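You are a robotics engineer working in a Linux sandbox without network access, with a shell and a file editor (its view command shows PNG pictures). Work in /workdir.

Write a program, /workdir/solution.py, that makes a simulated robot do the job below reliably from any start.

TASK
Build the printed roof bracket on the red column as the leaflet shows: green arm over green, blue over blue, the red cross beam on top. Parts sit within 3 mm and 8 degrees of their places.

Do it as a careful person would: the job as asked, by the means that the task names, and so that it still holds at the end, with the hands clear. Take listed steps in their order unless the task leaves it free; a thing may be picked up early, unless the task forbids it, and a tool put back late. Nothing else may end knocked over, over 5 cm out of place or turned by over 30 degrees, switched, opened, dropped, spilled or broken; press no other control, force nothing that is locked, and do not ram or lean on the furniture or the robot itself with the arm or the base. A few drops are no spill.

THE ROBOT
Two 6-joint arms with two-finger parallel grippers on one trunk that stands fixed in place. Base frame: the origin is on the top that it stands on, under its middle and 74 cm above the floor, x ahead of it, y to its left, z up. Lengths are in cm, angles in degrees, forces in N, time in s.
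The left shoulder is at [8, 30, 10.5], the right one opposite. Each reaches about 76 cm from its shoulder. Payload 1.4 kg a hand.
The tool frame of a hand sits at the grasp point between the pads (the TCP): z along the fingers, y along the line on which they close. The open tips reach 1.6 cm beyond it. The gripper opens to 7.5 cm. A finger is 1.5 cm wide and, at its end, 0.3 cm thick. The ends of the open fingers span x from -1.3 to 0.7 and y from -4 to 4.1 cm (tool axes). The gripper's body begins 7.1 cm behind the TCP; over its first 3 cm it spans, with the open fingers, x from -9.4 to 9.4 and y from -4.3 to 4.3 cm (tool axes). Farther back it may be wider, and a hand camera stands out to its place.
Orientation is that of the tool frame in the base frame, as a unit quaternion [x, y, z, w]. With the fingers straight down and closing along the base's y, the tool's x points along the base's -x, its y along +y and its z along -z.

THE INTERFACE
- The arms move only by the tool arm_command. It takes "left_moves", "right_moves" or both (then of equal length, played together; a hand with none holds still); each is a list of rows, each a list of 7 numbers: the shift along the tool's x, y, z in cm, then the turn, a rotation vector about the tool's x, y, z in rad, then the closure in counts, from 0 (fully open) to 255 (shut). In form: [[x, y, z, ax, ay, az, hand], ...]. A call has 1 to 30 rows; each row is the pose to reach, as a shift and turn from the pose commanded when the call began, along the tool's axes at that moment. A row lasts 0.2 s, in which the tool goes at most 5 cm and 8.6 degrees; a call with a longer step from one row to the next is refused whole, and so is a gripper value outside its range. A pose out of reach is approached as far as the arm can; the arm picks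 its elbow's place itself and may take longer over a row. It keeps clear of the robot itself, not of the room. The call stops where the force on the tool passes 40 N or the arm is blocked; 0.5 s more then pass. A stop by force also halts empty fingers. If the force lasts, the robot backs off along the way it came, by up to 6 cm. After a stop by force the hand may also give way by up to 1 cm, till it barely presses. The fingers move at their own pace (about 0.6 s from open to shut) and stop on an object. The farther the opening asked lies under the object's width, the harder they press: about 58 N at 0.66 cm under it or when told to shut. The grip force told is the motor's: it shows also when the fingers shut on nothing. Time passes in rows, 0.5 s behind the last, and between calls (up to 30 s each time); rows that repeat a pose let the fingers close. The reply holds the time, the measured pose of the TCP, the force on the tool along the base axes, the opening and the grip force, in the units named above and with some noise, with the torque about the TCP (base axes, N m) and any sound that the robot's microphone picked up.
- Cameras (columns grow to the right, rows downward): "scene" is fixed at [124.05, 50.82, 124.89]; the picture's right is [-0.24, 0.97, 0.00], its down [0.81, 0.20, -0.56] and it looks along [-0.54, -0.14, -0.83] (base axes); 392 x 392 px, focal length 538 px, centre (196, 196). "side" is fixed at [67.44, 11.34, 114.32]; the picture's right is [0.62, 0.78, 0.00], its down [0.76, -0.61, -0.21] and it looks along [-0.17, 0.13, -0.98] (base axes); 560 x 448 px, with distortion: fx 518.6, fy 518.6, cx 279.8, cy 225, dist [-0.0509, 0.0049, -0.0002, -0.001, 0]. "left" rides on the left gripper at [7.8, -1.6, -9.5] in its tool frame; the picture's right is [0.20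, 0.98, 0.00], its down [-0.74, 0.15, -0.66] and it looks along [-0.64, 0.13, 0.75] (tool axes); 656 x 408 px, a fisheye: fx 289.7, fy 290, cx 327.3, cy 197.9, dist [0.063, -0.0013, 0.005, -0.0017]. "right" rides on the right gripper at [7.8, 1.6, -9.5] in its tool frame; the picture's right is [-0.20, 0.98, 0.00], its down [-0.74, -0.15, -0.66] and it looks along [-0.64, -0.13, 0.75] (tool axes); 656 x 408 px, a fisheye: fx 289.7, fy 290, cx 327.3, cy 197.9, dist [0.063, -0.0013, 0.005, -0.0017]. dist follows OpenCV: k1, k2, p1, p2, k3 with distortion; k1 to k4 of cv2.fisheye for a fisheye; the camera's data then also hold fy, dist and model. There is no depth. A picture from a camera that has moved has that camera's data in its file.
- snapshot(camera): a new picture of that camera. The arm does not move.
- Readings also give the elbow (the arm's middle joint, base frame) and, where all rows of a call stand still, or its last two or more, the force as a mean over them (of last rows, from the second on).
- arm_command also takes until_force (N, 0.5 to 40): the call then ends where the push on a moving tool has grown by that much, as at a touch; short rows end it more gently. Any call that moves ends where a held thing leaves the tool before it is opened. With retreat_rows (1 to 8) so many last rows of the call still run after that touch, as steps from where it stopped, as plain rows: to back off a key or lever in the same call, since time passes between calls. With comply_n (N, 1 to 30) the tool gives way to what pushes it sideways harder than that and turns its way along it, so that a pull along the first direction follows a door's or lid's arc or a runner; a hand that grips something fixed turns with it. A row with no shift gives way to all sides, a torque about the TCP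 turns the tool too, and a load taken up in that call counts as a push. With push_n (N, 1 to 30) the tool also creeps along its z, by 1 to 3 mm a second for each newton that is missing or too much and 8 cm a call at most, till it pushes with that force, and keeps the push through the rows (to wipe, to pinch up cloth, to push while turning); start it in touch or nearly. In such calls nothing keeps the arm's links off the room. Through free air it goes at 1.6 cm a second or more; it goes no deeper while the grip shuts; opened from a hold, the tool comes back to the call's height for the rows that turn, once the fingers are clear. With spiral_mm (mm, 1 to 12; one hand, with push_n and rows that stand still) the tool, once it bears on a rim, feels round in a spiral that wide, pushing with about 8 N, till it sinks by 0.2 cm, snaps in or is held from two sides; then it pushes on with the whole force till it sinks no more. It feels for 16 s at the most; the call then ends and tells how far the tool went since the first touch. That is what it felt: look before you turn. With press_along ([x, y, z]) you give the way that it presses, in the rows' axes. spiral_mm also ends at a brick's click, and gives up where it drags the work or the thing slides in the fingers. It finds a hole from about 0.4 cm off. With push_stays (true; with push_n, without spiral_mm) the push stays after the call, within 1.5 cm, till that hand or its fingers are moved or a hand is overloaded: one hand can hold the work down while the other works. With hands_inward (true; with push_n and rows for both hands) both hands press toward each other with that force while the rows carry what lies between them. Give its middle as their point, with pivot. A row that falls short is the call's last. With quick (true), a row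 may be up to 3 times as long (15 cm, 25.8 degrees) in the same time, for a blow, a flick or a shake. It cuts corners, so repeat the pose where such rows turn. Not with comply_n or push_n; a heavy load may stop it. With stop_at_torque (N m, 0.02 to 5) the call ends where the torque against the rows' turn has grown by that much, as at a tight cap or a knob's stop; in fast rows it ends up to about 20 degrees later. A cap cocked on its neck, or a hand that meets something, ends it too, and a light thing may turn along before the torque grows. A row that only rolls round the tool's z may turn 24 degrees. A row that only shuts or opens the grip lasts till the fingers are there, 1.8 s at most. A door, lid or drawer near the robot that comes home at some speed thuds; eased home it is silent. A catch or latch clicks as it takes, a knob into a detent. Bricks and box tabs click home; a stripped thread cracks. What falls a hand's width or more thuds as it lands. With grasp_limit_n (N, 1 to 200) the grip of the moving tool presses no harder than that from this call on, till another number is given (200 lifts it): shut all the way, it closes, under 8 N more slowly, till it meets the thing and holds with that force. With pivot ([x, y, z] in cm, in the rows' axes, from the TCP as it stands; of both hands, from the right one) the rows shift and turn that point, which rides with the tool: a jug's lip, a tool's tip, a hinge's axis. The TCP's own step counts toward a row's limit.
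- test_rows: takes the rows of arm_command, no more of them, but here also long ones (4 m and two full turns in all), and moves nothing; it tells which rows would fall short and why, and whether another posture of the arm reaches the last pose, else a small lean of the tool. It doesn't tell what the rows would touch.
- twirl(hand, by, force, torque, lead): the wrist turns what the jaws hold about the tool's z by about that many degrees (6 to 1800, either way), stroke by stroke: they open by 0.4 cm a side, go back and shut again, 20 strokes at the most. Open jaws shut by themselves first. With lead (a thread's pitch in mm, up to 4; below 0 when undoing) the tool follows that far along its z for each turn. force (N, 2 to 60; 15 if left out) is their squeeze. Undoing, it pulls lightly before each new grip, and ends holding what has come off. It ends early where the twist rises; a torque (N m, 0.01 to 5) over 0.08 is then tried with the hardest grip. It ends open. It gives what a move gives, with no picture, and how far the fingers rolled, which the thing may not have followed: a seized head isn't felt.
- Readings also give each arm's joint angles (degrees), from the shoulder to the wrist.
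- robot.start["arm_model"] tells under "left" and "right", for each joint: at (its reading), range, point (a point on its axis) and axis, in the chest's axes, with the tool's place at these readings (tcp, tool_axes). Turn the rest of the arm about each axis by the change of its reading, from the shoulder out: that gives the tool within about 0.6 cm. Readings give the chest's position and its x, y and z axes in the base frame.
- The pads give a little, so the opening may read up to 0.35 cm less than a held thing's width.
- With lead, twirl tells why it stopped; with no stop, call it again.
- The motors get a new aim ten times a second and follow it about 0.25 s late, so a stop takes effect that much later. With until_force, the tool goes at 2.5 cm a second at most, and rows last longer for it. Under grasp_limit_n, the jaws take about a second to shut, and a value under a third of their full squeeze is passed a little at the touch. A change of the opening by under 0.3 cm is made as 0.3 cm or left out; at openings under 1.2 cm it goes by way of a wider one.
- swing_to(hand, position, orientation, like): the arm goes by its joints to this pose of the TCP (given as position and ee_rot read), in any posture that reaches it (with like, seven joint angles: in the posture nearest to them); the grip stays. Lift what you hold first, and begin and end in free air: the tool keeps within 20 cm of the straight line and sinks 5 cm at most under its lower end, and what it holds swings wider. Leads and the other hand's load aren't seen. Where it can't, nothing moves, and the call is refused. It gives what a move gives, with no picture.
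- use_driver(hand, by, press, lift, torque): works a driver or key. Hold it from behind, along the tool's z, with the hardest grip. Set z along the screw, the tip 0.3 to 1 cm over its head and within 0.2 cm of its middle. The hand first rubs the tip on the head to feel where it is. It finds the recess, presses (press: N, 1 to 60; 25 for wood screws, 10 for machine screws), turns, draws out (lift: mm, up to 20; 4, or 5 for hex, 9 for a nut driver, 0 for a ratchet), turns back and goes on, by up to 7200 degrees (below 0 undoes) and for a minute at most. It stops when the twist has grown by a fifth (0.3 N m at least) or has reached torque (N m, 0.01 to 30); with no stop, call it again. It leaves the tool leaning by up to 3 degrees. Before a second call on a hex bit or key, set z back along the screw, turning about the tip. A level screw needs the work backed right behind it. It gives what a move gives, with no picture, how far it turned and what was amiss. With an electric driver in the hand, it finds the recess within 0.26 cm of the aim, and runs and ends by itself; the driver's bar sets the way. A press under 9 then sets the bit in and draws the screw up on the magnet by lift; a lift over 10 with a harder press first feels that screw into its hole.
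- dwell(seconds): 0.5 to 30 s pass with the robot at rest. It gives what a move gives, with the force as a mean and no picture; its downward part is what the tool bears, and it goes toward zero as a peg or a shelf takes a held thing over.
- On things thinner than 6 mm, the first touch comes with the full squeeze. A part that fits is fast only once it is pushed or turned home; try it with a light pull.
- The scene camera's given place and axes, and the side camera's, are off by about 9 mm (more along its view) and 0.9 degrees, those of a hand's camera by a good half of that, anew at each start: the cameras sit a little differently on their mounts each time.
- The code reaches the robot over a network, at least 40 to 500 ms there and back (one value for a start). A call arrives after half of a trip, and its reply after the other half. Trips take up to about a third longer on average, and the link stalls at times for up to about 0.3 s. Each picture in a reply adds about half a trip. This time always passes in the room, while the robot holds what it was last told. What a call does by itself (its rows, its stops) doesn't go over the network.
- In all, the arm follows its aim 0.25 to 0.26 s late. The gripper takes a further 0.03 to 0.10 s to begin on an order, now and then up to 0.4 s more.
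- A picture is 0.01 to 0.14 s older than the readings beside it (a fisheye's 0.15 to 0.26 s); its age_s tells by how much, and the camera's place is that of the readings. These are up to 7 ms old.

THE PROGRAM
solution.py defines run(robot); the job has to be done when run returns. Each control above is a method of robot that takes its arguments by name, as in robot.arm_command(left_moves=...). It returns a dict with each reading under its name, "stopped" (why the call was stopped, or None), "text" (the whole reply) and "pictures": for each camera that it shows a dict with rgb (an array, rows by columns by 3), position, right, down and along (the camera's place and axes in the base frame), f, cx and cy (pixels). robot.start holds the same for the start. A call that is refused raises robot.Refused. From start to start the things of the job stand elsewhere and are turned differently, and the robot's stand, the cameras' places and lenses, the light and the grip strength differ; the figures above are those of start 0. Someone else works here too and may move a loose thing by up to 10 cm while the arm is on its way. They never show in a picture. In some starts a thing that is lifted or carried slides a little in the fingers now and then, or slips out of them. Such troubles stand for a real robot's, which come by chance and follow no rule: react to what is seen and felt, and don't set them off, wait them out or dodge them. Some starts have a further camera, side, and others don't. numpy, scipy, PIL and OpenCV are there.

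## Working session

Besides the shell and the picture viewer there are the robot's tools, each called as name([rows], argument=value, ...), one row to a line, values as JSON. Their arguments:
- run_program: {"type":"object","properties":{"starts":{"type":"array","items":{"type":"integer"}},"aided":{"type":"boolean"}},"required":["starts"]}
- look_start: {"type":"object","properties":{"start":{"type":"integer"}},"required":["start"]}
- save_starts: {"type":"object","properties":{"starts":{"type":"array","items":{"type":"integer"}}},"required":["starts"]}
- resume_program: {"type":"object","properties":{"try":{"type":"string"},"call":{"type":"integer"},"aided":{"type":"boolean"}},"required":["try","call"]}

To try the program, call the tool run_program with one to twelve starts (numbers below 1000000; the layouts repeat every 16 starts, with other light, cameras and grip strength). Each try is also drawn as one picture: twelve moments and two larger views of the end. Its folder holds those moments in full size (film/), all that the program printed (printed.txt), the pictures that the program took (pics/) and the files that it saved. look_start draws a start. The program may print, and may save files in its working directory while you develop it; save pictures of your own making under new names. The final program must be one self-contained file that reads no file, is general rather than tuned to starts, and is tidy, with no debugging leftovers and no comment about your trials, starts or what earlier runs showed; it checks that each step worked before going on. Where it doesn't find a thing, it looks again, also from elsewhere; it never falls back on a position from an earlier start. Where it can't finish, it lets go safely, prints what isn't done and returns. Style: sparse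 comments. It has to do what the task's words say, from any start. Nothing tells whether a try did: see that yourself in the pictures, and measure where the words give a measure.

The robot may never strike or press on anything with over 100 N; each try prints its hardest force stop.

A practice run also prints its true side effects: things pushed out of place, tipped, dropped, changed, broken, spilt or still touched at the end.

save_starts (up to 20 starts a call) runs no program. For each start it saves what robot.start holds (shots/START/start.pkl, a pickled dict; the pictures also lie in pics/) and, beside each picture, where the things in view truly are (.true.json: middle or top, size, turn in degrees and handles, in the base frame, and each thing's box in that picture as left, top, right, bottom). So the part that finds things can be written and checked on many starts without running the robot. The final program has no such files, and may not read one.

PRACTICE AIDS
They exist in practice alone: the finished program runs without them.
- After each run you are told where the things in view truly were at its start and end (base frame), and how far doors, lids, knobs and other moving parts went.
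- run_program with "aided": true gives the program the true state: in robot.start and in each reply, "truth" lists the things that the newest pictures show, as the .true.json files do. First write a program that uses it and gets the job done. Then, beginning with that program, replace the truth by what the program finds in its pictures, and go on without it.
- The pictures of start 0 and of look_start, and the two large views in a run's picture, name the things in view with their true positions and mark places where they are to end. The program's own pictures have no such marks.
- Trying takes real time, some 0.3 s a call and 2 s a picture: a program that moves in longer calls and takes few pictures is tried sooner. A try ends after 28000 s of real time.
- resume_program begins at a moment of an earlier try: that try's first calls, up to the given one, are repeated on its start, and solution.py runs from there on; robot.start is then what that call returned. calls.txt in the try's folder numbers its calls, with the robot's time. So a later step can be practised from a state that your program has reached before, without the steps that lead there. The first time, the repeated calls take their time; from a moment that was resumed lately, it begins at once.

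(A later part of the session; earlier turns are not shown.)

```bash
cd /workdir; cat > w/kin.py <<'E'
import numpy as np, pickle, time, math
from scipy.spatial.transform import Rotation as Rot
D=np.pi/180
def Rx(a): c,s=math.cos(a),math.sin(a); return np.array([[1,0,0],[0,c,-s],[0,s,c]])
def Ry(a): c,s=math.cos(a),math.sin(a); return np.array([[c,0,s],[0,1,0],[-s,0,c]])
def Rz(a): c,s=math.cos(a),math.sin(a); return np.array([[c,-s,0],[s,c,0],[0,0,1]])
def pose(R,p):
    T=np.eye(4);T[:3,:3]=R;T[:3,3]=p;return T
def inv(T):
    R=T[:3,:3].T;return pose(R,-R@T[:3,3])
FLIP=np.diag([-1.,1,-1])
L1=26.403;L2=math.hypot(24.497,6.002);A2=math.atan2(6.002,24.497);D5=7.401;WT=np.array([-4.4,0,-16.63])
LO=np.array([-148,-88,2,-88,-88,-118])*D;HI=np.array([148,118,175,88,88,118])*D
def base(h): return np.array([6.,30. if h=='left' else -30.,10.5])
def joints(r,h):
    j=np.array(r[h+'_joint angles'],float);s=1 if h=='right' else -1
    return np.array([s*j[0],j[1],j[3],j[4],-s*(j[5]-90),-s*j[6]])*D
def chain(h,q):
    R1=Rz(q[0]);S=base(h)+R1@[2,0,0]
    E=S+R1@[L1*math.sin(q[1]),0,L1*math.cos(q[1])]
    el=A2+np.pi/2-q[1]-q[2]
    F=E+R1@[L2*math.cos(el),0,L2*math.sin(el)]
    R4=R1@Ry(q[1]+q[2]+q[3]-np.pi)
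    W=F+R4@[0,0,-D5]
    R6=R4@Rx(q[4])@Rz(q[5])
    return S,E,F,W,pose(R6@FLIP,W+R6@WT)
def fk(h,q): return chain(h,q)[4]
def ik(h,T,margin=0.):
    R6=T[:3,:3]@FLIP;W=T[:3,3]-R6@WT-base(h)
    q1=math.atan2(W[1],W[0]);M=Rz(-q1)@R6
    q5=-math.asin(max(-1,min(1,M[1,2])));ph=math.atan2(M[0,2],M[2,2]);q6=math.atan2(M[1,0],M[1,1])
    r=math.hypot(W[0],W[1])-2+D5*math.sin(ph);z=W[2]+D5*math.cos(ph)
    d2=r*r+z*z;c=(d2-L1*L1-L2*L2)/(2*L1*L2)
    if abs(c)>1: return None
    b=math.acos(c)
    q2=math.atan2(r,z)-math.atan2(L2*math.sin(b),L1+L2*math.cos(b))
    q3=b+A2
    q=np.array([q1,q2,q3,ph+np.pi-q2-q3,q5,q6])
    if (q<LO+margin).any() or (q>HI-margin).any(): return None
    return q
def ori(yaw=0,tilt=0,roll=0):
    return Rz(yaw*D)@Ry(-tilt*D)@Rz(roll*D)@FLIP
def meas(r,h): return pose(Rot.from_quat(r[h+'_ee_rot']).as_matrix(),r[h+'_position'])
E
cat > w/t1.py <<'E'
from kin import *
np.set_printoptions(precision=2,suppress=True,linewidth=160)
for s in [0,3,10]:
    d=pickle.load(open(f'../shots/{s}/start.pkl','rb'))
    for h in['left','right']:
        q=joints(d,h);print(q/D,fk(h,q)[:3,3],d[h+'_position'],ik(h,meas(d,h))/D)
# max/min height for tilt
for roll in (0,90):
  print('roll',roll)
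  for tilt in (-20,-10,0,10,20,30,40,50,60,70):
    row=[]
    for r in (10,15,20,25,30,35,40,45,50,55,60,65,70,75):
        zs=[z for z in range(1,60) if ik('left',pose(ori(0,tilt,roll),[6+r,30,z])) is not None]
        row.append(f'{min(zs):2d}-{max(zs):2d}' if zs else '  .  ')
    print(f'{tilt:4d}',' '.join(row))
E
cd w; python3 t1.py
```

```text
[-0.3 25.7 74.9 80.4 -0.2  0.4] [39.81 29.73 11.73] [39.8, 29.75, 11.75] [-0.31 25.7  74.87 80.46 -0.12  0.42]
[ 0.3 26.4 73.  83.   0.2 -0.4] [ 39.48 -29.74  12.24] [39.47, -29.72, 12.23] [ 0.35 26.37 73.08 82.96  0.13 -0.46]
[-0.4 25.7 76.  79.8 -0.2  0.4] [39.63 29.68 11.29] [39.65, 29.7, 11.29] [-0.35 25.63 76.09 79.66 -0.24  0.35]
[-62.2  21.2  80.5  77.6  -0.1  62.1] [ 18.85 -62.78  11.98] [18.85, -62.76, 11.96] [-62.2   21.23  80.5   77.66  -0.06  62.2 ]
[-0.4 26.  72.7 82.7 -0.2  0.4] [39.71 29.68 12.54] [39.72, 29.68, 12.53] [-0.38 25.99 72.73 82.65 -0.24  0.37]
[-59.    1.3 103.1  75.1  -0.7  58.8] [ 15.86 -54.11  12.61] [15.89, -54.12, 12.61] [-58.95   1.34 103.07  75.08  -0.71  58.73]
roll 0
 -20  1-11  1-12  1-11  1-10  1- 7  1- 2   .     .     .     .     .     .     .     .  
 -10  1-13  1-14  1-14  1-14  1-12  1- 9  1- 3   .     .     .     .     .     .     .  
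   0  1-14  1-16  1-17  1-17  1-16  1-14  1-11  1- 5   .     .     .     .     .     .  
  10  1-16  1-19  1-21  1-21  1-21  1-19  1-17  1-12  1- 4   .     .     .     .     .  
  20  1-19  1-22  1-24  1-25  1-25  1-25  1-22  1-19  1-13  1- 2   .     .     .     .  
  30  1-22  1-26  1-29  1-30  1-30  1-30  1-28  1-25  1-20  1-13  1- 1   .     .     .  
  40  2-26  1-31  1-33  1-35  1-35  1-34  1-33  1-30  1-26  1-20  1-12   .     .     .  
  50 10-31  1-35  1-38  1-39  1-40  1-39  1-38  1-35  1-31  1-27  1-21  1-12   .     .  
  60   .   10-41  4-43  2-44  1-44  1-44  1-42  1-40  1-37  1-33  1-28  1-21  1- 9   .  
  70   .   17-46  9-48  7-49  4-49  1-48  1-46  1-44  1-42  1-38  1-34  1-28  1-19   .  
roll 90
 -20  1- 9  1-10  1-10  1- 9  1- 8  1- 4   .     .     .     .     .     .     .     .  
 -10  1-11  1-13  1-13  1-13  1-13  1-11  1- 7  1- 1   .     .     .     .     .     .  
   0  1-12  1-15  1-17  1-17  1-17  1-16  1-14  1-10  1- 3   .     .     .     .     .  
  10  1-14  1-18  1-20  1-22  1-22  1-21  1-20  1-17  1-12  1- 3   .     .     .     .  
  20  1-15  1-21  1-24  1-26  1-27  1-27  1-26  1-23  1-19  1-13   .     .     .     .  
  30  1-13  1-24  1-29  1-31  1-32  1-32  1-31  1-29  1-26  1-20  1-12   .     .     .  
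  40  1- 7  1-27  1-34  1-36  1-37  1-38  1-37  1-35  1-31  1-27  1-21  1-11   .     .  
  50  1- 5  2-27  4-39  2-42  1-43  1-43  1-42  1-40  1-37  1-33  1-27  1-20  1- 8   .  
  60  1- 6  4-20  7-44  7-47  2-48  1-48  1-46  1-44  1-42  1-38  1-34  1-27  1-19   .  
  70  1- 7  5-11 11-50 11-53  9-53  1-52  1-51  1-49  1-47  1-43  1-39  1-34  1-26  1-12
```

```bash
cd /workdir; cat > w/lib0.py <<'E'
LOG=[]
def log(tag,r,extra=None):
    LOG.append((tag,r,extra)); return r
def dump(): pickle.dump(LOG,open('log.pkl','wb'))
def swing(robot,h,T):
    t=time.time()
    try:
        r=robot.swing_to(hand=h,position=[float(v) for v in T[:3,3]],orientation=[float(v) for v in Rot.from_matrix(T[:3,:3]).as_quat()])
    except robot.Refused as e:
        print('refused',T[:3,3],e); return None
    print('swing',T[:3,3].round(2),round(time.time()-t,2),r[h+'_position'],(joints(r,h)/D).round(1),(ik(h,T)/D).round(1),r['stopped'],r['time_s'])
    return log('swing',r,T)
def snap(robot,c):
    t=time.time()
    r=robot.snapshot(camera=c); print('snap',round(time.time()-t,2),r['time_s'])
    return log('snap',r)
def camT(r,h):
    p=r['pictures'][h]
    return inv(meas(r,h))@pose(np.array([p['right'],p['down'],p['along']]).T,p['position'])
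E
cat w/kin.py w/lib0.py > solution.py; cat >> solution.py <<'E'
def run(robot):
    h='left'
    C=camT(robot.start,h)
    def view(cp,yaw,tilt):
        R=ori(yaw,tilt); T=pose(R,np.array(cp)-R@C[:3,3])
        if ik(h,T) is None: print('no ik',cp,yaw,tilt); return
        if swing(robot,h,T): snap(robot,h)
    swing(robot,h,pose(ori(0,30),[46,30,24]))
    view([38,34,29],110,25)
    view([38,42,25],125,25)
    view([32,38,27],125,25)
    view([42,48,27],135,25)
    view([44,48,20],135,20)
    view([34,40,20],130,20)
    r=log('dwell',robot.dwell(seconds=1)); print(r['text'])
    dump()
E
python3 - <<'E'
import pickle,sys
sys.path.insert(0,'/workdir')
from solution import *
d=pickle.load(open('/workdir/shots/0/start.pkl','rb'))
class R:
    start=d
    class Refused(Exception): pass
    def swing_to(s,**k): raise s.Refused()
    def dwell(s,**k): return {'text':''}
import solution; solution.dump=lambda:0
run(R())
E
```

```text
refused [46. 30. 24.] 
no ik [38, 34, 29] 110 25
no ik [38, 42, 25] 125 25
no ik [32, 38, 27] 125 25
no ik [42, 48, 27] 135 25
no ik [44, 48, 20] 135 20
refused [25.83905107 46.93499382 13.67107644] 
```

```bash
cd /workdir; cat >> w/lib0.py <<'E'
from scipy.optimize import least_squares
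def lookq(h,C,cp,tg,q0=None):
    cp=np.array(cp,float);tg=np.array(tg,float);best=None
    for roll in (-90,-30,30,90):
        b=base(h);q=np.array([math.atan2(cp[1]-b[1],cp[0]-b[0]),20*D,60*D,60*D,0,roll*D])
        def f(q):
            T=fk(h,q)@C;d=tg-T[:3,3];d/=np.linalg.norm(d)
            return np.r_[T[:3,3]-cp,5*(T[:3,2]-d),0.3*q[4],0.05*q[5]]
        s=least_squares(f,q,bounds=(LO+4*D,HI-4*D))
        if best is None or s.cost<best.cost: best=s
    return best.x,best.cost
E
cat w/kin.py w/lib0.py > solution.py; cat >> solution.py <<'E'
def run(robot):
    h='left'
    C=camT(robot.start,h)
    def view(cp,tg):
        q,c=lookq(h,C,cp,tg);T=fk(h,q)
        print(cp,round(c,2),(q/D).round(0),T[:3,3].round(1),T[:3,2].round(2))
        if swing(robot,h,T): snap(robot,h)
    swing(robot,h,pose(ori(0,30),[46,30,24]))
    c=np.array([29.5,57.9,13]);u=np.array([.695,.719,0]);n=np.array([.719*.85,-.695*.85,.52]);v=np.cross(n,u)
    view(c+n*26+v*3,c)
    for a,b in[(-12,6),(0,6),(12,6),(12,-3),(0,-3),(-11,-3)]:
        t=c+a*u+b*v
        view(t+n*18+np.array([0,0,2]),t)
    r=log('dwell',robot.dwell(seconds=1)); print(r['text'])
    dump()
E
cat > w/dry.py <<'E'
import pickle,sys
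sys.path.insert(0,'/workdir')
from solution import *
d=pickle.load(open('/workdir/shots/%s/start.pkl'%(sys.argv[1] if len(sys.argv)>1 else 0),'rb'))
class R:
    start=d
    class Refused(Exception): pass
    def swing_to(s,**k): raise s.Refused()
    def dwell(s,**k): return {'text':''}
import solution; solution.dump=lambda:0
run(R())
E
python3 w/dry.py | grep -v refused
```

```text
[44.26826   43.6247    29.0699643] 0.01 [ 32.  11.  73.  84.  16. 107.] [37.3 50.2 21.1] [ 0.02  0.34 -0.94]
[29.91742   40.8069    29.4599286] 0.01 [ 47. -16.  97.  84.  14.  90.] [22.8 47.5 21.8] [-0.    0.34 -0.94]
[38.25742   49.4349    29.4599286] 0.01 [47. 11. 71. 84. 13. 90.] [31.2 56.2 21.8] [-0.01  0.33 -0.94]
[46.59742   58.0629    29.4599286] 0.01 [46. 34. 41. 84. 16. 98.] [39.6 64.8 21.8] [ 0.05  0.44 -0.9 ]
[49.96234   54.8103    21.8100357] 0.01 [41. 42. 43. 84. 14. 95.] [42.9 61.5 14.1] [-0.02  0.31 -0.95]
[41.62234   46.1823    21.8100357] 0.0 [40. 21. 74. 84. 12. 86.] [34.4 52.9 14.1] [-0.13  0.17 -0.98]
[33.97734   38.2733    21.8100357] 0.0 [38.  1. 99. 84. 12. 85.] [26.8 44.9 14.2] [-0.18  0.12 -0.98]
```

run_program(starts=[0])

```text
start 0: the program crashed; ended at 3 s after 3 calls; force stops 0; side effects: none; picture: runs/004_start0/film.png
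truly, at the start (base frame, cm): column base middle [45.7, 35.3, 4.1], turned 47.0 degrees; cap block middle [27.4, -5.2, 1.5], turned -67.0 degrees; short green arm middle [42.2, 10.0, 1.6], turned 160.0 degrees; short blue arm middle [55.7, 22.5, 1.6], turned 134.0 degrees; bearing block middle [22.0, 7.1, 1.1], turned -74.0 degrees; bearing block middle [34.0, 7.7, 1.1], turned -26.0 degrees; bearing block middle [47.1, 21.4, 1.1], turned -22.0 degrees; bearing block middle [30.7, 33.3, 1.1], turned -31.0 degrees; long green arm middle [19.4, 22.6, 1.6], turned 25.0 degrees; long blue arm middle [32.1, 19.0, 1.6], turned 59.0 degrees; bearing block middle [57.2, 27.9, 1.1], turned -170.0 degrees; bearing block middle [33.8, 44.2, 1.1], turned 157.0 degrees; bearing block middle [74.4, 36.8, 1.1], turned 119.0 degrees; bearing block middle [71.3, 32.4, 1.1], turned 58.0 degrees; cross beam middle [61.1, 51.3, 1.0], turned 85.0 degrees; leaflet middle [27.0, 60.3, 13.3], turned 46.0 degrees
truly, at the end (base frame, cm): column base middle [45.7, 35.3, 4.1], turned 47.0 degrees; cap block middle [27.4, -5.2, 1.5], turned -67.0 degrees; short green arm middle [42.2, 10.0, 1.6], turned 160.0 degrees; short blue arm middle [55.7, 22.5, 1.6], turned 134.0 degrees; bearing block middle [22.0, 7.1, 1.1], turned -74.0 degrees; bearing block middle [34.0, 7.7, 1.1], turned -26.0 degrees; bearing block middle [47.1, 21.4, 1.1], turned -22.0 degrees; bearing block middle [30.7, 33.3, 1.1], turned -31.0 degrees; long green arm middle [19.4, 22.6, 1.6], turned 25.0 degrees; long blue arm middle [32.1, 19.0, 1.6], turned 59.0 degrees; bearing block middle [57.2, 27.9, 1.1], turned -170.0 degrees; bearing block middle [33.8, 44.2, 1.1], turned 157.0 degrees; bearing block middle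 [74.4, 36.8, 1.1], turned 119.0 degrees; bearing block middle [71.3, 32.4, 1.1], turned 58.0 degrees; cross beam middle [61.1, 51.3, 1.0], turned 85.0 degrees; leaflet middle [27.0, 60.3, 13.3], turned 46.0 degrees
swing [46. 30. 24.] 0.6 [45.99, 29.95, 24.63] [-0.  15.  61.7 72.1 -0.2  0.1] [ 0.  15.7 62.  72.3 -0.   0. ] None 1.0
[44.26826   43.6247    29.0699643] 0.01 [ 32.  11.  73.  84.  16. 107.] [37.3 50.2 21.1] [ 0.02  0.34 -0.94]
swing [37.34 50.23 21.12] 0.94 [37.49, 50.33, 21.1] [ 32.1  11.8  72.2  84.   15.8 106.6] [ 32.   11.5  72.6  84.   16.  106.8] None 2.7
Traceback (most recent call last):
  File "solution.py", line 83, in run
    view(c+n*26+v*3,c)
    ~~~~^^^^^^^^^^^^^^
  File "solution.py", line 80, in view
    if swing(robot,h,T): snap(robot,h)
                         ~~~~^^^^^^^^^
  File "solution.py", line 58, in snap
    r=robot.snapshot(camera=c); print('snap',round(time.time()-t,2),r['time_s'])
                                                                    ~^^^^^^^^^^
KeyError: 'time_s'
```

```bash
cd /workdir; sed -i "s/print('snap',round(time.time()-t,2),r\['time_s'\])/print('snap',round(time.time()-t,2))/" w/lib0.py solution.py
```

```text
(no output)
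```

run_program(starts=[0], aided=true)

```text
start 0: the program ran to its end; ended at 15 s after 16 calls; force stops 0; side effects: none; picture: runs/005_start0/film.png
truly, at the start (base frame, cm): column base middle [45.7, 35.3, 4.1], turned 47.0 degrees; cap block middle [27.4, -5.2, 1.5], turned -67.0 degrees; short green arm middle [42.2, 10.0, 1.6], turned 160.0 degrees; short blue arm middle [55.7, 22.5, 1.6], turned 134.0 degrees; bearing block middle [22.0, 7.1, 1.1], turned -74.0 degrees; bearing block middle [34.0, 7.7, 1.1], turned -26.0 degrees; bearing block middle [47.1, 21.4, 1.1], turned -22.0 degrees; bearing block middle [30.7, 33.3, 1.1], turned -31.0 degrees; long green arm middle [19.4, 22.6, 1.6], turned 25.0 degrees; long blue arm middle [32.1, 19.0, 1.6], turned 59.0 degrees; bearing block middle [57.2, 27.9, 1.1], turned -170.0 degrees; bearing block middle [33.8, 44.2, 1.1], turned 157.0 degrees; bearing block middle [74.4, 36.8, 1.1], turned 119.0 degrees; bearing block middle [71.3, 32.4, 1.1], turned 58.0 degrees; cross beam middle [61.1, 51.3, 1.0], turned 85.0 degrees; leaflet middle [27.0, 60.3, 13.3], turned 46.0 degrees
truly, at the end (base frame, cm): column base middle [45.7, 35.3, 4.1], turned 47.0 degrees; cap block middle [27.4, -5.2, 1.5], turned -67.0 degrees; short green arm middle [42.2, 10.0, 1.6], turned 160.0 degrees; short blue arm middle [55.7, 22.5, 1.6], turned 134.0 degrees; bearing block middle [22.0, 7.1, 1.1], turned -74.0 degrees; bearing block middle [34.0, 7.7, 1.1], turned -26.0 degrees; bearing block middle [47.1, 21.4, 1.1], turned -22.0 degrees; bearing block middle [30.7, 33.3, 1.1], turned -31.0 degrees; long green arm middle [19.4, 22.6, 1.6], turned 25.0 degrees; long blue arm middle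 [32.1, 19.0, 1.6], turned 59.0 degrees; bearing block middle [57.2, 27.9, 1.1], turned -170.0 degrees; bearing block middle [33.8, 44.2, 1.1], turned 157.0 degrees; bearing block middle [74.4, 36.8, 1.1], turned 119.0 degrees; bearing block middle [71.3, 32.4, 1.1], turned 58.0 degrees; cross beam middle [61.1, 51.3, 1.0], turned 85.0 degrees; leaflet middle [27.0, 60.3, 13.3], turned 46.0 degrees
7 62.  72.3 -0.   0. ] None 1.0
[44.26826   43.6247    29.0699643] 0.01 [ 32.  11.  73.  84.  16. 107.] [37.3 50.2 21.1] [ 0.02  0.34 -0.94]
swing [37.34 50.23 21.12] 0.88 [37.47, 50.28, 21.03] [ 31.9  11.5  72.8  83.6  16.1 106.6] [ 32.   11.5  72.6  84.   16.  106.8] None 2.7
snap 1.3
[29.91742   40.8069    29.4599286] 0.01 [ 47. -16.  97.  84.  14.  90.] [22.8 47.5 21.8] [-0.    0.34 -0.94]
swing [22.84 47.55 21.76] 0.79 [22.71, 47.54, 21.81] [ 47.1 -16.3  97.4  84.1  13.8  90.6] [ 47.1 -16.   97.2  84.   13.6  90.4] None 4.4
snap 0.88
[38.25742   49.4349    29.4599286] 0.01 [47. 11. 71. 84. 13. 90.] [31.2 56.2 21.8] [-0.01  0.33 -0.94]
swing [31.17 56.17 21.76] 0.8 [31.21, 56.17, 21.63] [46.7 10.7 72.  83.5 13.6 90. ] [46.8 11.  71.3 84.  13.5 89.9] None 6.2
snap 0.98
[46.59742   58.0629    29.4599286] 0.01 [46. 34. 41. 84. 16. 98.] [39.6 64.8 21.8] [ 0.05  0.44 -0.9 ]
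swing [39.57 64.85 21.76] 0.78 [39.44, 64.92, 21.96] [45.8 34.3 40.2 84.2 15.8 97.8] [45.7 34.3 40.6 84.  15.8 97.8] None 8.0
snap 0.93
[49.96234   54.8103    21.8100357] 0.01 [41. 42. 43. 84. 14. 95.] [42.9 61.5 14.1] [-0.02  0.31 -0.95]
swing [42.87 61.54 14.12] 0.64 [42.95, 61.69, 13.78] [40.7 42.7 42.5 84.3 14.5 94.9] [40.7 41.9 43.3 84.  14.4 94.7] None 9.5
snap 0.94
[41.62234   46.1823    21.8100357] 0.0 [40. 21. 74. 84. 12. 86.] [34.4 52.9 14.1] [-0.13  0.17 -0.98]
swing [34.45 52.86 14.15] 0.78 [34.42, 52.98, 14.09] [39.9 21.8 73.7 84.4 12.7 86.3] [39.9 21.3 74.2 84.  12.4 86.3] None 11.3
snap 0.97
[33.97734   38.2733    21.8100357] 0.0 [38.  1. 99. 84. 12. 85.] [26.8 44.9 14.2] [-0.18  0.12 -0.98]
swing [26.78 44.94 14.16] 0.71 [26.63, 44.97, 14.1] [38.   1.2 98.8 84.4 11.8 85. ] [37.7  0.9 98.9 84.  11.9 85.1] None 13.0
snap 0.94
time_s: 15.2
left_position: [26.63, 44.96, 14.09]
left_ee_rot: [0.872, -0.478, -0.109, -0.006]
left_wrist_force: [0.9, 1.4, 1.2]
left_mean force: [1.37, 1.02, 0.99]
left_torque: [0.01, 0.03, 0.03]
left_finger_gap: 7.51
left_grasp_force: 0.0
left_joint angles: [-37.9, 1.2, 0.0, 98.7, 84.4, 101.8, 85.0]
left_elbow: [7.99, 31.6, 36.89]
right_position: [39.46, -29.71, 12.23]
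right_ee_rot: [0.001, 1.0, 0.001, -0.021]
right_wrist_force: [0.1, -0.5, 1.1]
right_mean force: [0.32, 0.08, 0.21]
right_torque: [0.01, 0.03, 0.02]
right_finger_gap: 7.51
right_grasp_force: 0.1
right_joint angles: [0.3, 26.4, 0.0, 73.0, 83.0, 89.8, 0.4]
right_elbow: [19.7, -29.91, 34.2]
chest position: [-0.0, -0.0, 10.49]
chest axes: [[1.0, 0.0, 0.0], [0.0, 1.0, 0.0], [0.0, 0.0, 1.0]]
```

```bash
cd /workdir; ls runs/005_start0 runs/005_start0/pics; cat > w/tile.py <<'E'
import sys,cv2,numpy as np
# tile.py out cols scale files...
out,cols,sc=sys.argv[1],int(sys.argv[2]),float(sys.argv[3])
ims=[]
for f in sys.argv[4:]:
    im=cv2.resize(cv2.imread(f),None,fx=sc,fy=sc,interpolation=cv2.INTER_CUBIC if sc>1 else cv2.INTER_AREA)
    cv2.putText(im,f.split('/')[-1][:-4],(4,14),0,.5,(0,255,255),1);ims.append(im)
H=max(i.shape[0] for i in ims);W=max(i.shape[1] for i in ims)
ims=[np.pad(i,((0,H-i.shape[0]),(0,W-i.shape[1]),(0,0))) for i in ims]
while len(ims)%cols: ims.append(np.zeros_like(ims[0]))
cv2.imwrite(out,np.vstack([np.hstack(ims[i:i+cols]) for i in range(0,len(ims),cols)]))
E
python3 w/tile.py w/a.png 2 1.5 $(ls runs/005_start0/pics/*left.png | tail -7 | head -6)
```

```text
runs/005_start0:
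calls.txt
film
film.png
log.pkl
pics
printed.txt
solution.py

runs/005_start0/pics:
000_left.json
000_left.png
000_right.json
000_right.png
000_scene.json
000_scene.png
000_side.json
000_side.png
003_left.json
003_left.png
005_left.json
005_left.png
008_left.json
008_left.png
010_left.json
010_left.png
012_left.json
012_left.png
015_left.json
015_left.png
017_left.json
017_left.png
```

View /workdir/w/a.png

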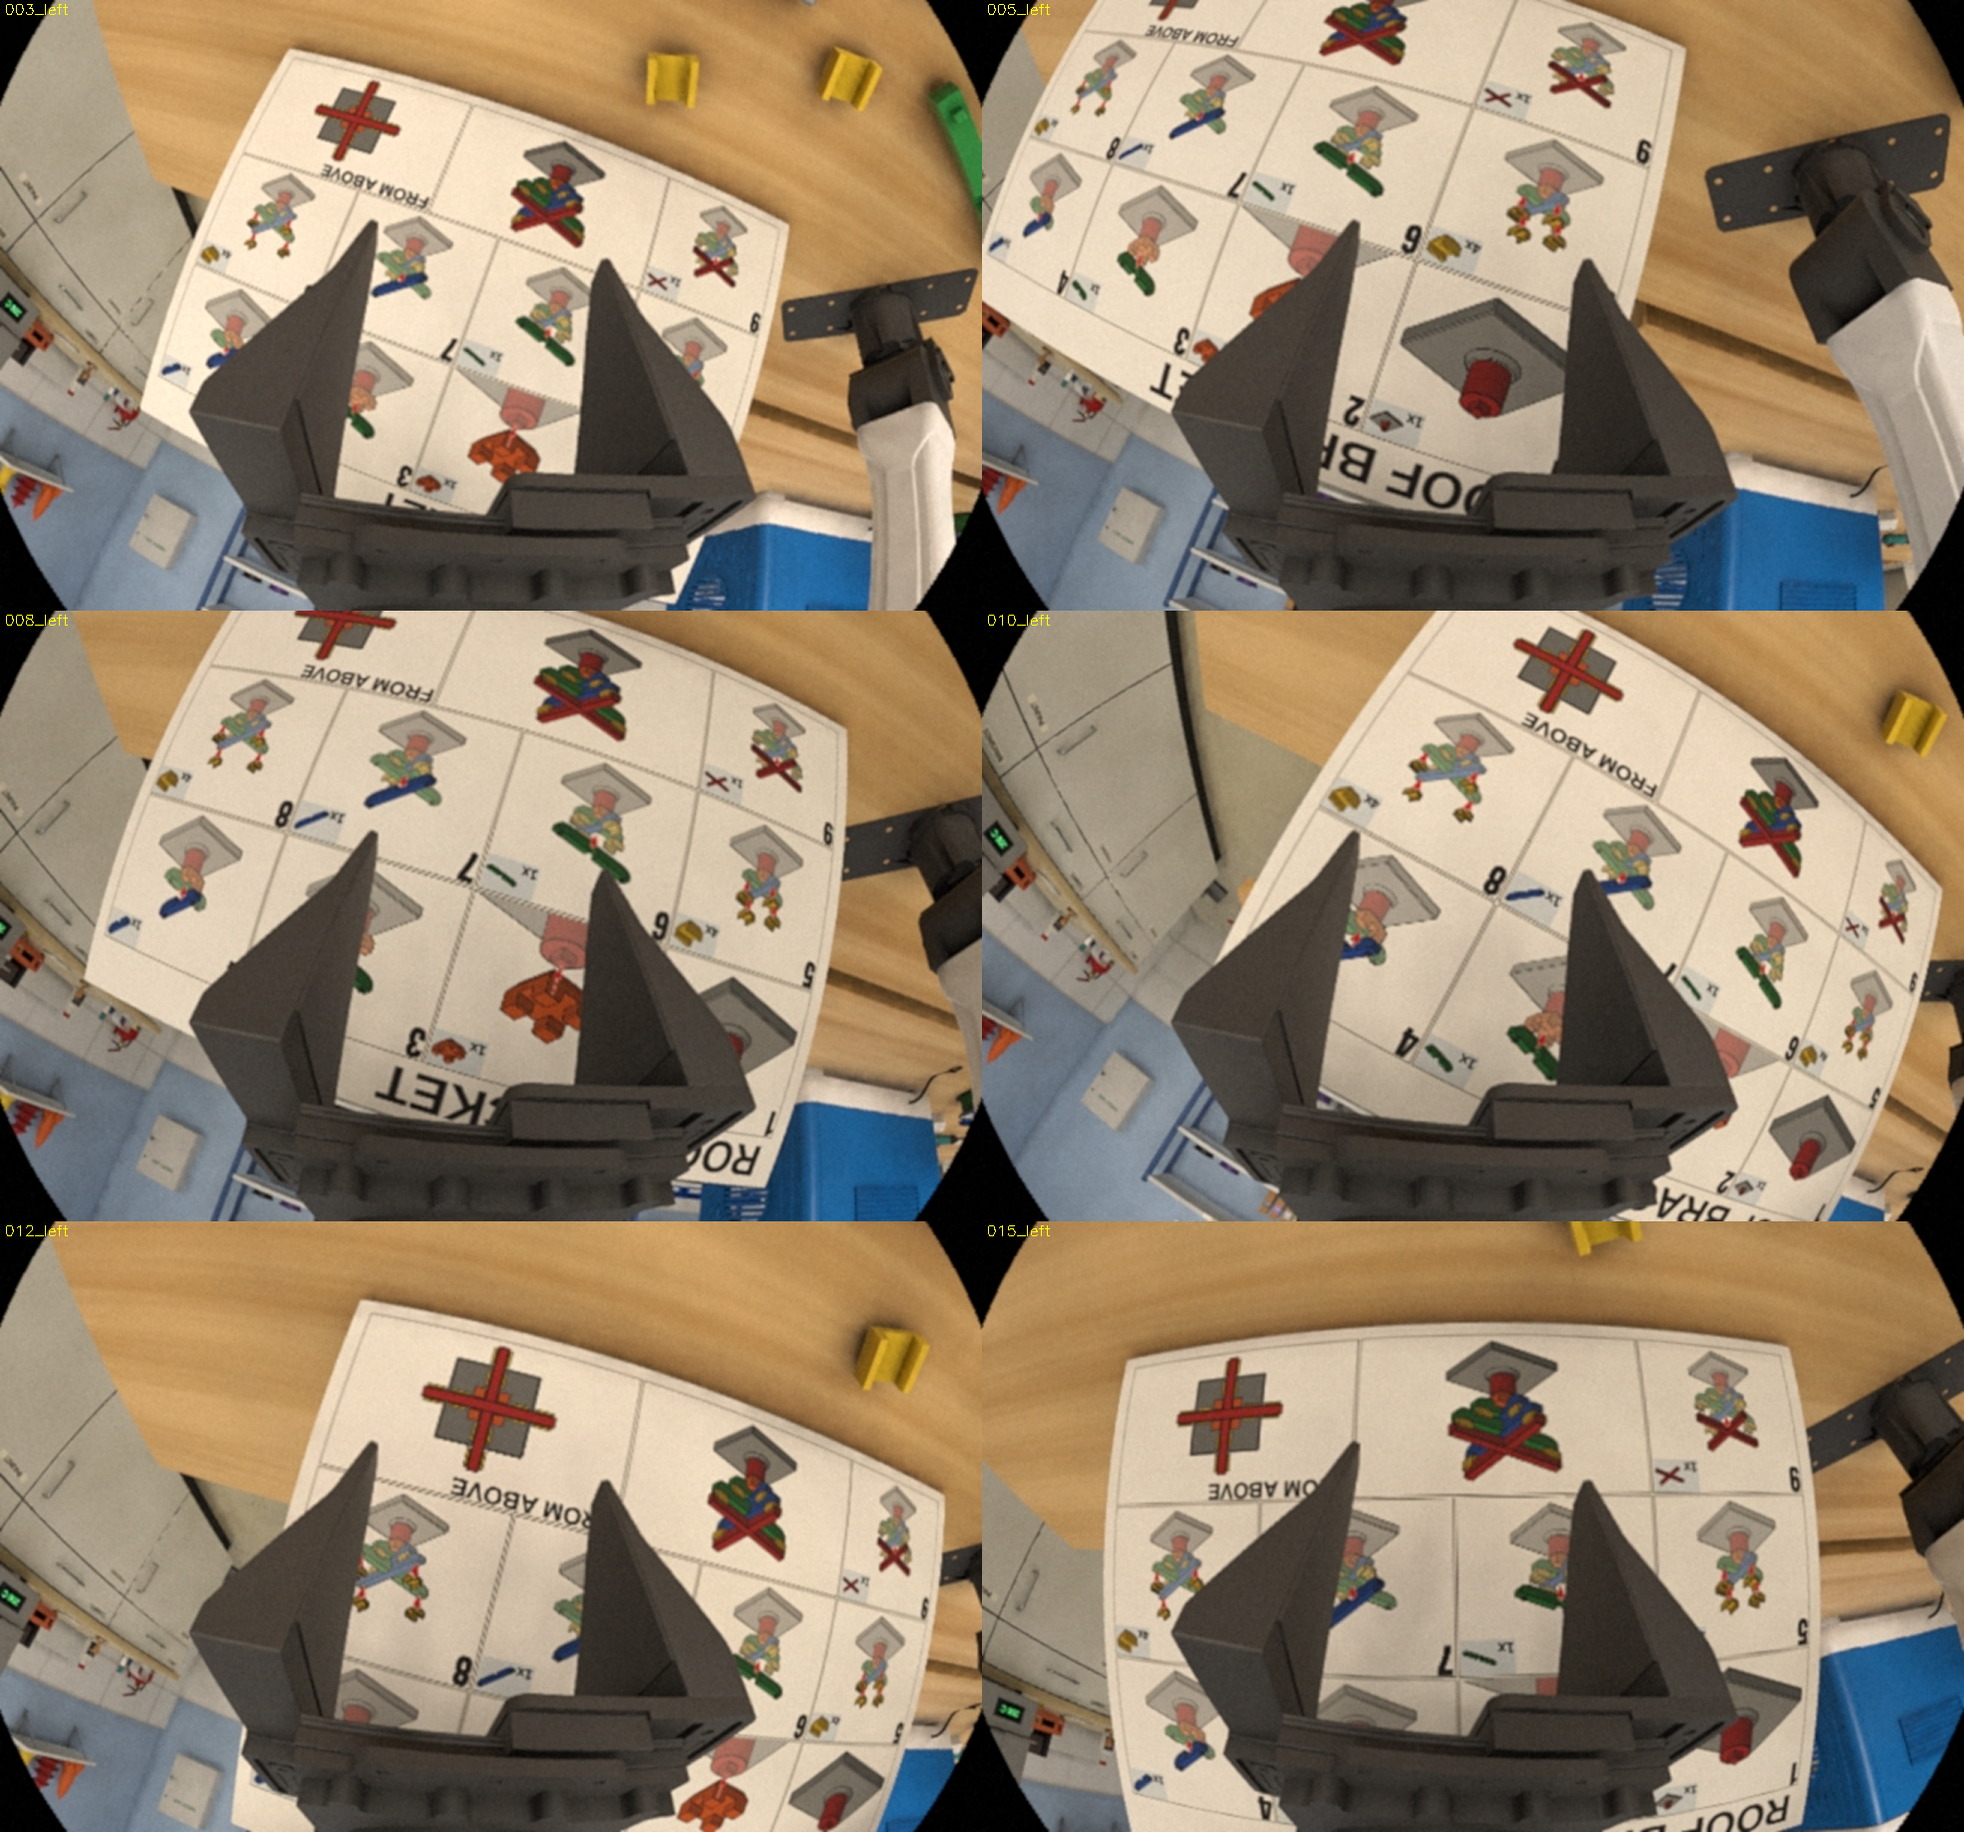

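View /workdir/runs/005_start0/film.png

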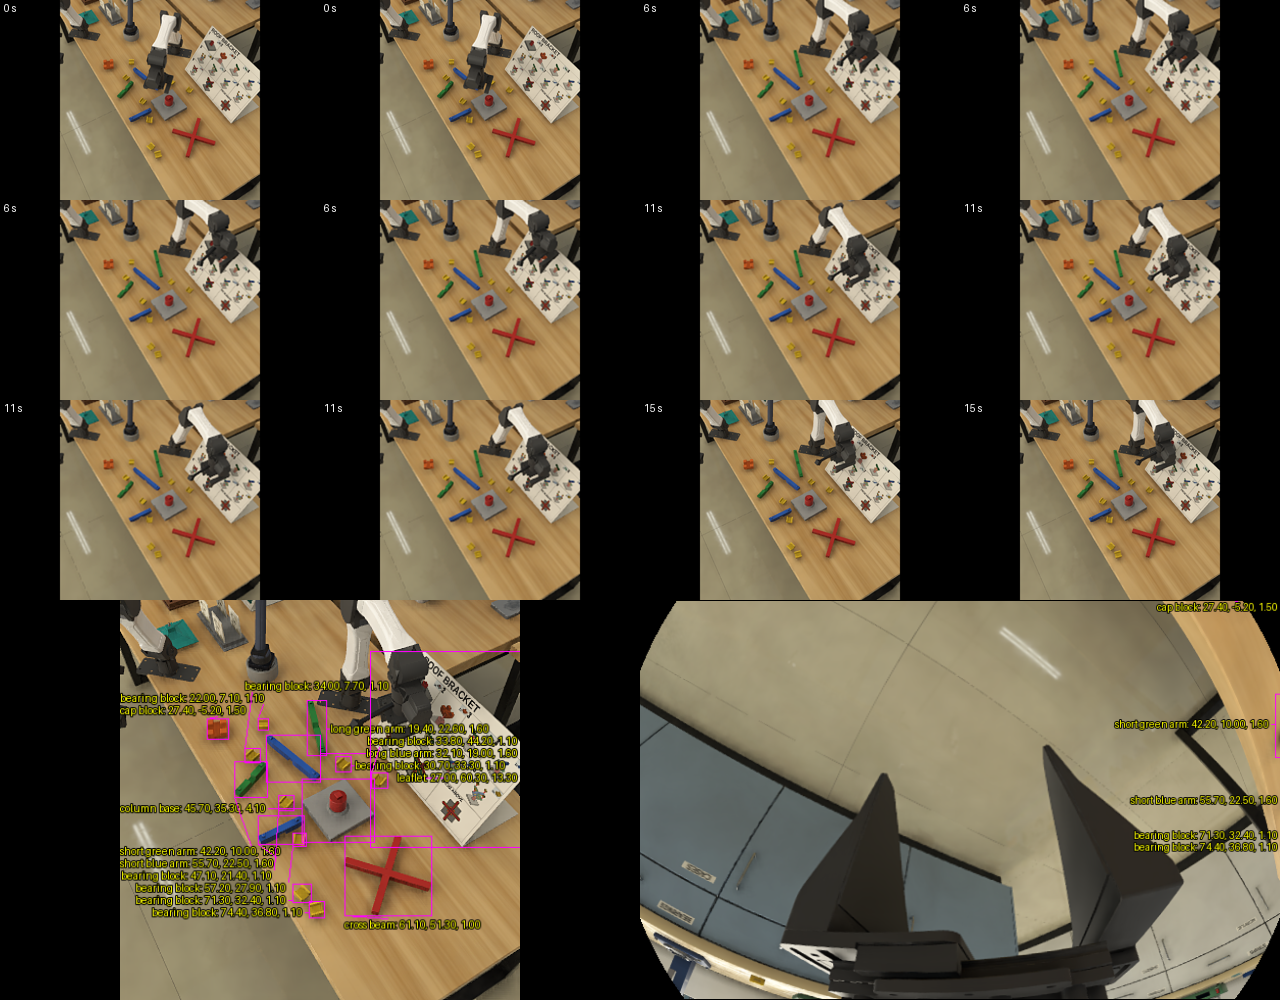

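```bash
cd /workdir; cat > w/crop.py <<'E'
import sys,cv2,numpy as np
# crop.py out cols size  file:cx:cy:half[:r] ...
out,cols,S=sys.argv[1],int(sys.argv[2]),int(sys.argv[3])
ims=[]
for a in sys.argv[4:]:
    p=a.split(':');im=cv2.imread(p[0]);x,y,h=map(int,p[1:4])
    im=np.pad(im,((200,200),(200,200),(0,0)))[y+200-h:y+200+h,x+200-h:x+200+h]
    im=cv2.resize(im,(S,S),interpolation=cv2.INTER_CUBIC)
    if len(p)>4: im=im[::-1,::-1].copy()
    ims.append(im)
while len(ims)%cols: ims.append(np.zeros_like(ims[0]))
cv2.imwrite(out,np.vstack([np.hstack(ims[i:i+cols]) for i in range(0,len(ims),cols)]))
E
P=runs/005_start0/pics; python3 w/crop.py w/a.png 3 420 $P/005_left.png:335:245:55:r $P/008_left.png:365:255:55:r $P/005_left.png:380:135:50:r $P/005_left.png:255:95:50:r $P/010_left.png:320:105:50:r $P/015_left.png:348:125:55:r
cat w/kin.py w/lib0.py > solution.py; cat >> solution.py <<'E'
def run(robot):
    h='left'
    C=camT(robot.start,h)
    def view(p,yaw,tilt=0,roll=0):
        T=pose(ori(yaw,tilt,roll),p)
        if ik(h,T,2*D) is None: print('noik',p,yaw,tilt,roll); return
        if swing(robot,h,T): snap(robot,h)
    def around(c,z,yaws,back=1.5,tilt=0):
        az=math.atan2(c[1]-30,c[0]-6)/D
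        for y in yaws:
            R=ori(az,tilt,y)
            view(np.array([c[0],c[1],z])-R[:,0]*back,az,tilt,y)
    swing(robot,h,pose(ori(0,0),[36,26,14]))
    around([45.7,35.3],11.5,[-100,-50,0,40,90],2,8)
    swing(robot,h,pose(ori(0,5),[40,22,14]))
    around([42.2,10],6,[-100,-70,-20,30,100],1.5)
    around([34,7.7],5.5,[100,60,10,-40,-80],1.5)
    around([27.4,-5.2],6,[-90,-45,-10,30,80],2)
    around([32.1,19],6.5,[90,45,0,-45,-90],2)
    around([22,24],8,[-90,-45,0,90],2)
    around([45,16],10,[90,0],2,10)
    around([55.7,22.5],7,[-90,-45,0,45,90],2,18)
    swing(robot,h,pose(ori(10,35),[58,36,16]))
    around([61.1,51.3],8,[-60,0,60],2,35)
    dump()
E
python3 w/dry.py | grep -v refused
```

```text
noik [62.62810103 51.89071782  9.14715287] 21.135000104066048 35 0
```

View /workdir/w/a.png

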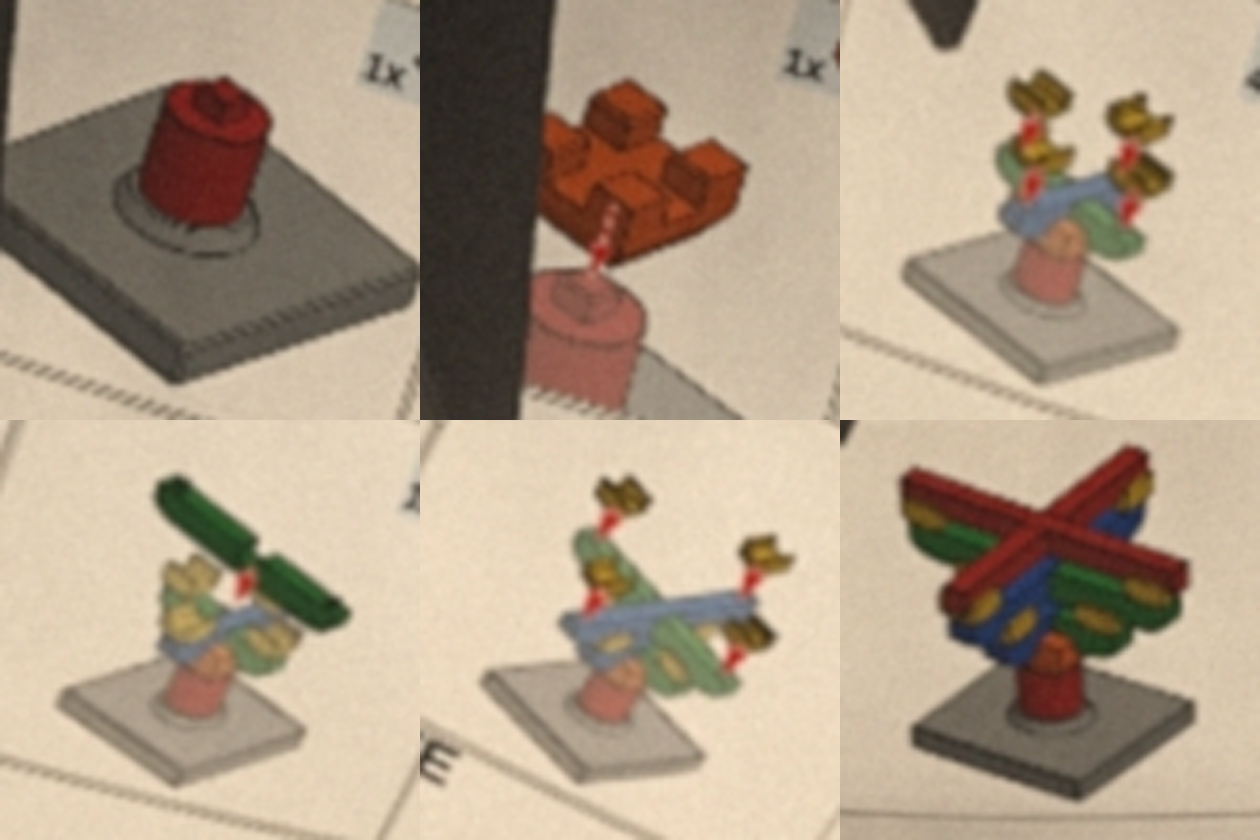

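run_program(starts=[0], aided=true)

```text
start 0: the program ran to its end; ended at 69 s after 79 calls; force stops 0; side effects: none; picture: runs/006_start0/film.png
truly, at the start (base frame, cm): column base middle [45.7, 35.3, 4.1], turned 47.0 degrees; cap block middle [27.4, -5.2, 1.5], turned -67.0 degrees; short green arm middle [42.2, 10.0, 1.6], turned 160.0 degrees; short blue arm middle [55.7, 22.5, 1.6], turned 134.0 degrees; bearing block middle [22.0, 7.1, 1.1], turned -74.0 degrees; bearing block middle [34.0, 7.7, 1.1], turned -26.0 degrees; bearing block middle [47.1, 21.4, 1.1], turned -22.0 degrees; bearing block middle [30.7, 33.3, 1.1], turned -31.0 degrees; long green arm middle [19.4, 22.6, 1.6], turned 25.0 degrees; long blue arm middle [32.1, 19.0, 1.6], turned 59.0 degrees; bearing block middle [57.2, 27.9, 1.1], turned -170.0 degrees; bearing block middle [33.8, 44.2, 1.1], turned 157.0 degrees; bearing block middle [74.4, 36.8, 1.1], turned 119.0 degrees; bearing block middle [71.3, 32.4, 1.1], turned 58.0 degrees; cross beam middle [61.1, 51.3, 1.0], turned 85.0 degrees; leaflet middle [27.0, 60.3, 13.3], turned 46.0 degrees
truly, at the end (base frame, cm): column base middle [45.7, 35.3, 4.1], turned 47.0 degrees; cap block middle [27.4, -5.2, 1.5], turned -67.0 degrees; short green arm middle [42.2, 10.0, 1.6], turned 160.0 degrees; short blue arm middle [55.7, 22.5, 1.6], turned 134.0 degrees; bearing block middle [22.0, 7.1, 1.1], turned -74.0 degrees; bearing block middle [34.0, 7.7, 1.1], turned -26.0 degrees; bearing block middle [47.1, 21.4, 1.1], turned -22.0 degrees; bearing block middle [30.7, 33.3, 1.1], turned -31.0 degrees; long green arm middle [19.4, 22.6, 1.6], turned 25.0 degrees; long blue arm middle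 [32.1, 19.0, 1.6], turned 59.0 degrees; bearing block middle [57.2, 27.9, 1.1], turned -170.0 degrees; bearing block middle [33.8, 44.2, 1.1], turned 157.0 degrees; bearing block middle [74.4, 36.8, 1.1], turned 119.0 degrees; bearing block middle [71.3, 32.4, 1.1], turned 58.0 degrees; cross beam middle [61.1, 51.3, 1.0], turned 85.0 degrees; leaflet middle [27.0, 60.3, 13.3], turned 46.0 degrees
. ] None 40.7
snap 0.98
swing [32.85 17.15  6.5 ] 0.69 [32.85, 17.19, 6.41] [-3.070e+01  1.480e+01  1.018e+02  6.390e+01  1.000e-01 -3.700e+01] [-30.7  14.4 102.1  63.5  -0.  -37.2] None 42.4
snap 0.93
swing [31.32 17.16  6.5 ] 0.71 [31.34, 17.26, 6.41] [-35.3   5.7 112.6  61.7   0.  -77.1] [-35.6   5.7 112.4  61.9  -0.  -77.3] None 44.0
snap 1.03
swing [21.3  22.13  8.  ] 0.72 [21.22, 22.19, 8.02] [-41.1 -19.1 130.6  69.    0.  -69.6] [-41.1 -19.3 130.8  68.5  -0.  -69.5] None 45.7
snap 0.95
swing [22.83 22.18  8.  ] 0.67 [22.73, 22.16, 7.95] [-3.270e+01 -1.030e+01  1.244e+02  6.620e+01  1.000e-01 -3.320e+01] [-32.4 -10.4 124.3  66.1  -0.  -33.2] None 47.3
snap 1.1
swing [23.87 23.3   8.  ] 0.67 [23.84, 23.31, 8.02] [-2.070e+01 -7.200e+00  1.216e+02  6.570e+01  0.000e+00 -1.000e-01] [-20.6  -7.2 121.6  65.6  -0.    0. ] None 48.9
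snap 1.04
swing [22.7  25.87  8.  ] 0.78 [22.83, 25.85, 8.05] [-2.000e-01 -1.900e+01  1.305e+02  6.850e+01  1.000e-01  6.940e+01] [ -0.  -19.3 130.8  68.5  -0.   69.5] None 50.9
snap 0.87
swing [45.68 17.88 10.  ] 0.87 [45.78, 17.99, 10.04] [-10.3  23.3  82.8  63.5  -1.3  80.6] [-10.3  23.7  82.4  64.1  -1.6  80.7] None 52.8
snap 0.9
swing [46.85 15.33 10.35] 0.8 [46.86, 15.25, 10.46] [-19.8  38.8  56.2  74.7   0.    0.3] [-19.7  39.   56.1  74.8  -0.   -0. ] None 54.7
snap 0.99
swing [55.4  20.52  7.  ] 0.8 [55.33, 20.37, 6.77] [-16.8  37.9  69.6  55.    2.3 -82.3] [-16.7  37.7  69.6  54.9   2.5 -82.3] None 56.6
snap 1.02
swing [56.82 20.9   7.44] 0.73 [56.77, 20.88, 7.36] [-13.9  51.   43.5  67.9   1.7 -40.1] [-13.8  50.8  43.7  67.6   1.6 -40. ] None 58.3
snap 0.98
swing [57.58 22.22  7.62] 0.69 [57.64, 22.37, 7.67] [-8.4 62.  20.9 78.9  0.  -0.1] [-8.6 62.4 20.1 79.4  0.   0. ] None 59.9
snap 0.99
swing [57.24 23.7   7.44] 0.72 [57.22, 23.69, 7.46] [-3.4 51.3 42.6 68.4 -1.6 39.9] [-3.4 50.8 43.7 67.6 -1.6 40. ] None 61.6
snap 0.96
swing [56.   24.48  7.  ] 0.72 [56.01, 24.51, 6.82] [-0.5 38.  69.5 54.9 -2.4 82.3] [-0.5 37.7 69.6 54.9 -2.5 82.3] None 63.2
snap 0.94
swing [58. 36. 16.] 0.9 [58.0, 35.89, 15.72] [ 6.  37.  52.2 56.2  2.3  3.4] [ 6.1 36.9 51.8 56.4  2.2  3.2] None 65.1
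swing [62.49 49.98  8.57] 0.79 [62.48, 49.94, 8.72] [ 15.1  53.2  42.9  48.9   3.4 -55. ] [ 15.1  53.5  42.7  48.9   3.5 -55. ] None 66.5
snap 0.94
noik [62.62810103 51.89071782  9.14715287] 21.135000104066048 35 0
swing [61.24 53.21  8.57] 0.97 [61.18, 53.26, 8.37] [27.3 53.6 42.9 48.8 -3.5 54.8] [27.2 53.5 42.7 48.9 -3.5 55. ] None 68.5
snap 0.97
```

```bash
cd /workdir; cat > w/cam.py <<'E'
import numpy as np, cv2
def camT_of(p): 
    T=np.eye(4);T[:3,:3]=np.array([p['right'],p['down'],p['along']]).T;T[:3,3]=p['position']
    U,_,V=np.linalg.svd(T[:3,:3]);T[:3,:3]=U@V;return T
def project(p,X):
    X=np.asarray(X,float);k=p.get('dist')
    if p.get('model')=='fisheye':
        r=np.hypot(X[...,0],X[...,1])+1e-9;t=np.arctan2(r,X[...,2]);t2=t*t
        s=t*(1+t2*(k[0]+t2*(k[1]+t2*(k[2]+t2*k[3]))))/r
        x,y=X[...,0]*s,X[...,1]*s
    else:
        x,y=X[...,0]/X[...,2],X[...,1]/X[...,2]
        if k is not None:
            r2=x*x+y*y;g=1+r2*(k[0]+r2*(k[1]+r2*k[4]))
            x,y=x*g+2*k[2]*x*y+k[3]*(r2+2*x*x),y*g+k[2]*(r2+2*y*y)+2*k[3]*x*y
    return np.stack([p['f']*x+p['cx'],p.get('fy',p['f'])*y+p['cy']],-1)
def wproj(p,X,T=None):
    T=camT_of(p) if T is None else T
    return project(p,(np.asarray(X)-T[:3,3])@T[:3,:3])
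E
cat > w/t2.py <<'E'
import pickle,sys
from cam import *
L=pickle.load(open('../runs/006_start0/log.pkl','rb'))
P=[r['pictures']['left'] for t,r,e in L if t=='snap']
def crop(i,c,half,S=330):
    p=P[i];x,y=wproj(p,c).round().astype(int)
    im=np.pad(p['rgb'],((200,200),(200,200),(0,0)))[y+200-half:y+200+half,x+200-half:x+200+half]
    im=cv2.resize(im,(S,S),interpolation=cv2.INTER_CUBIC)[::-1,::-1,::-1].copy()
    cv2.putText(im,str(i),(4,14),0,.5,(0,255,255),1);return im
rows=[[crop(i,[45.7,35.3,6.5],75) for i in range(0,5)],
[crop(i,[34,7.7,1],50) for i in range(10,15)],
[crop(i,[27.4,-5.2,1.5],85) for i in range(15,20)]]
cv2.imwrite('a.png',np.vstack([np.hstack(r) for r in rows]))
E
cd w; python3 t2.py
```

```text
(no output)
```

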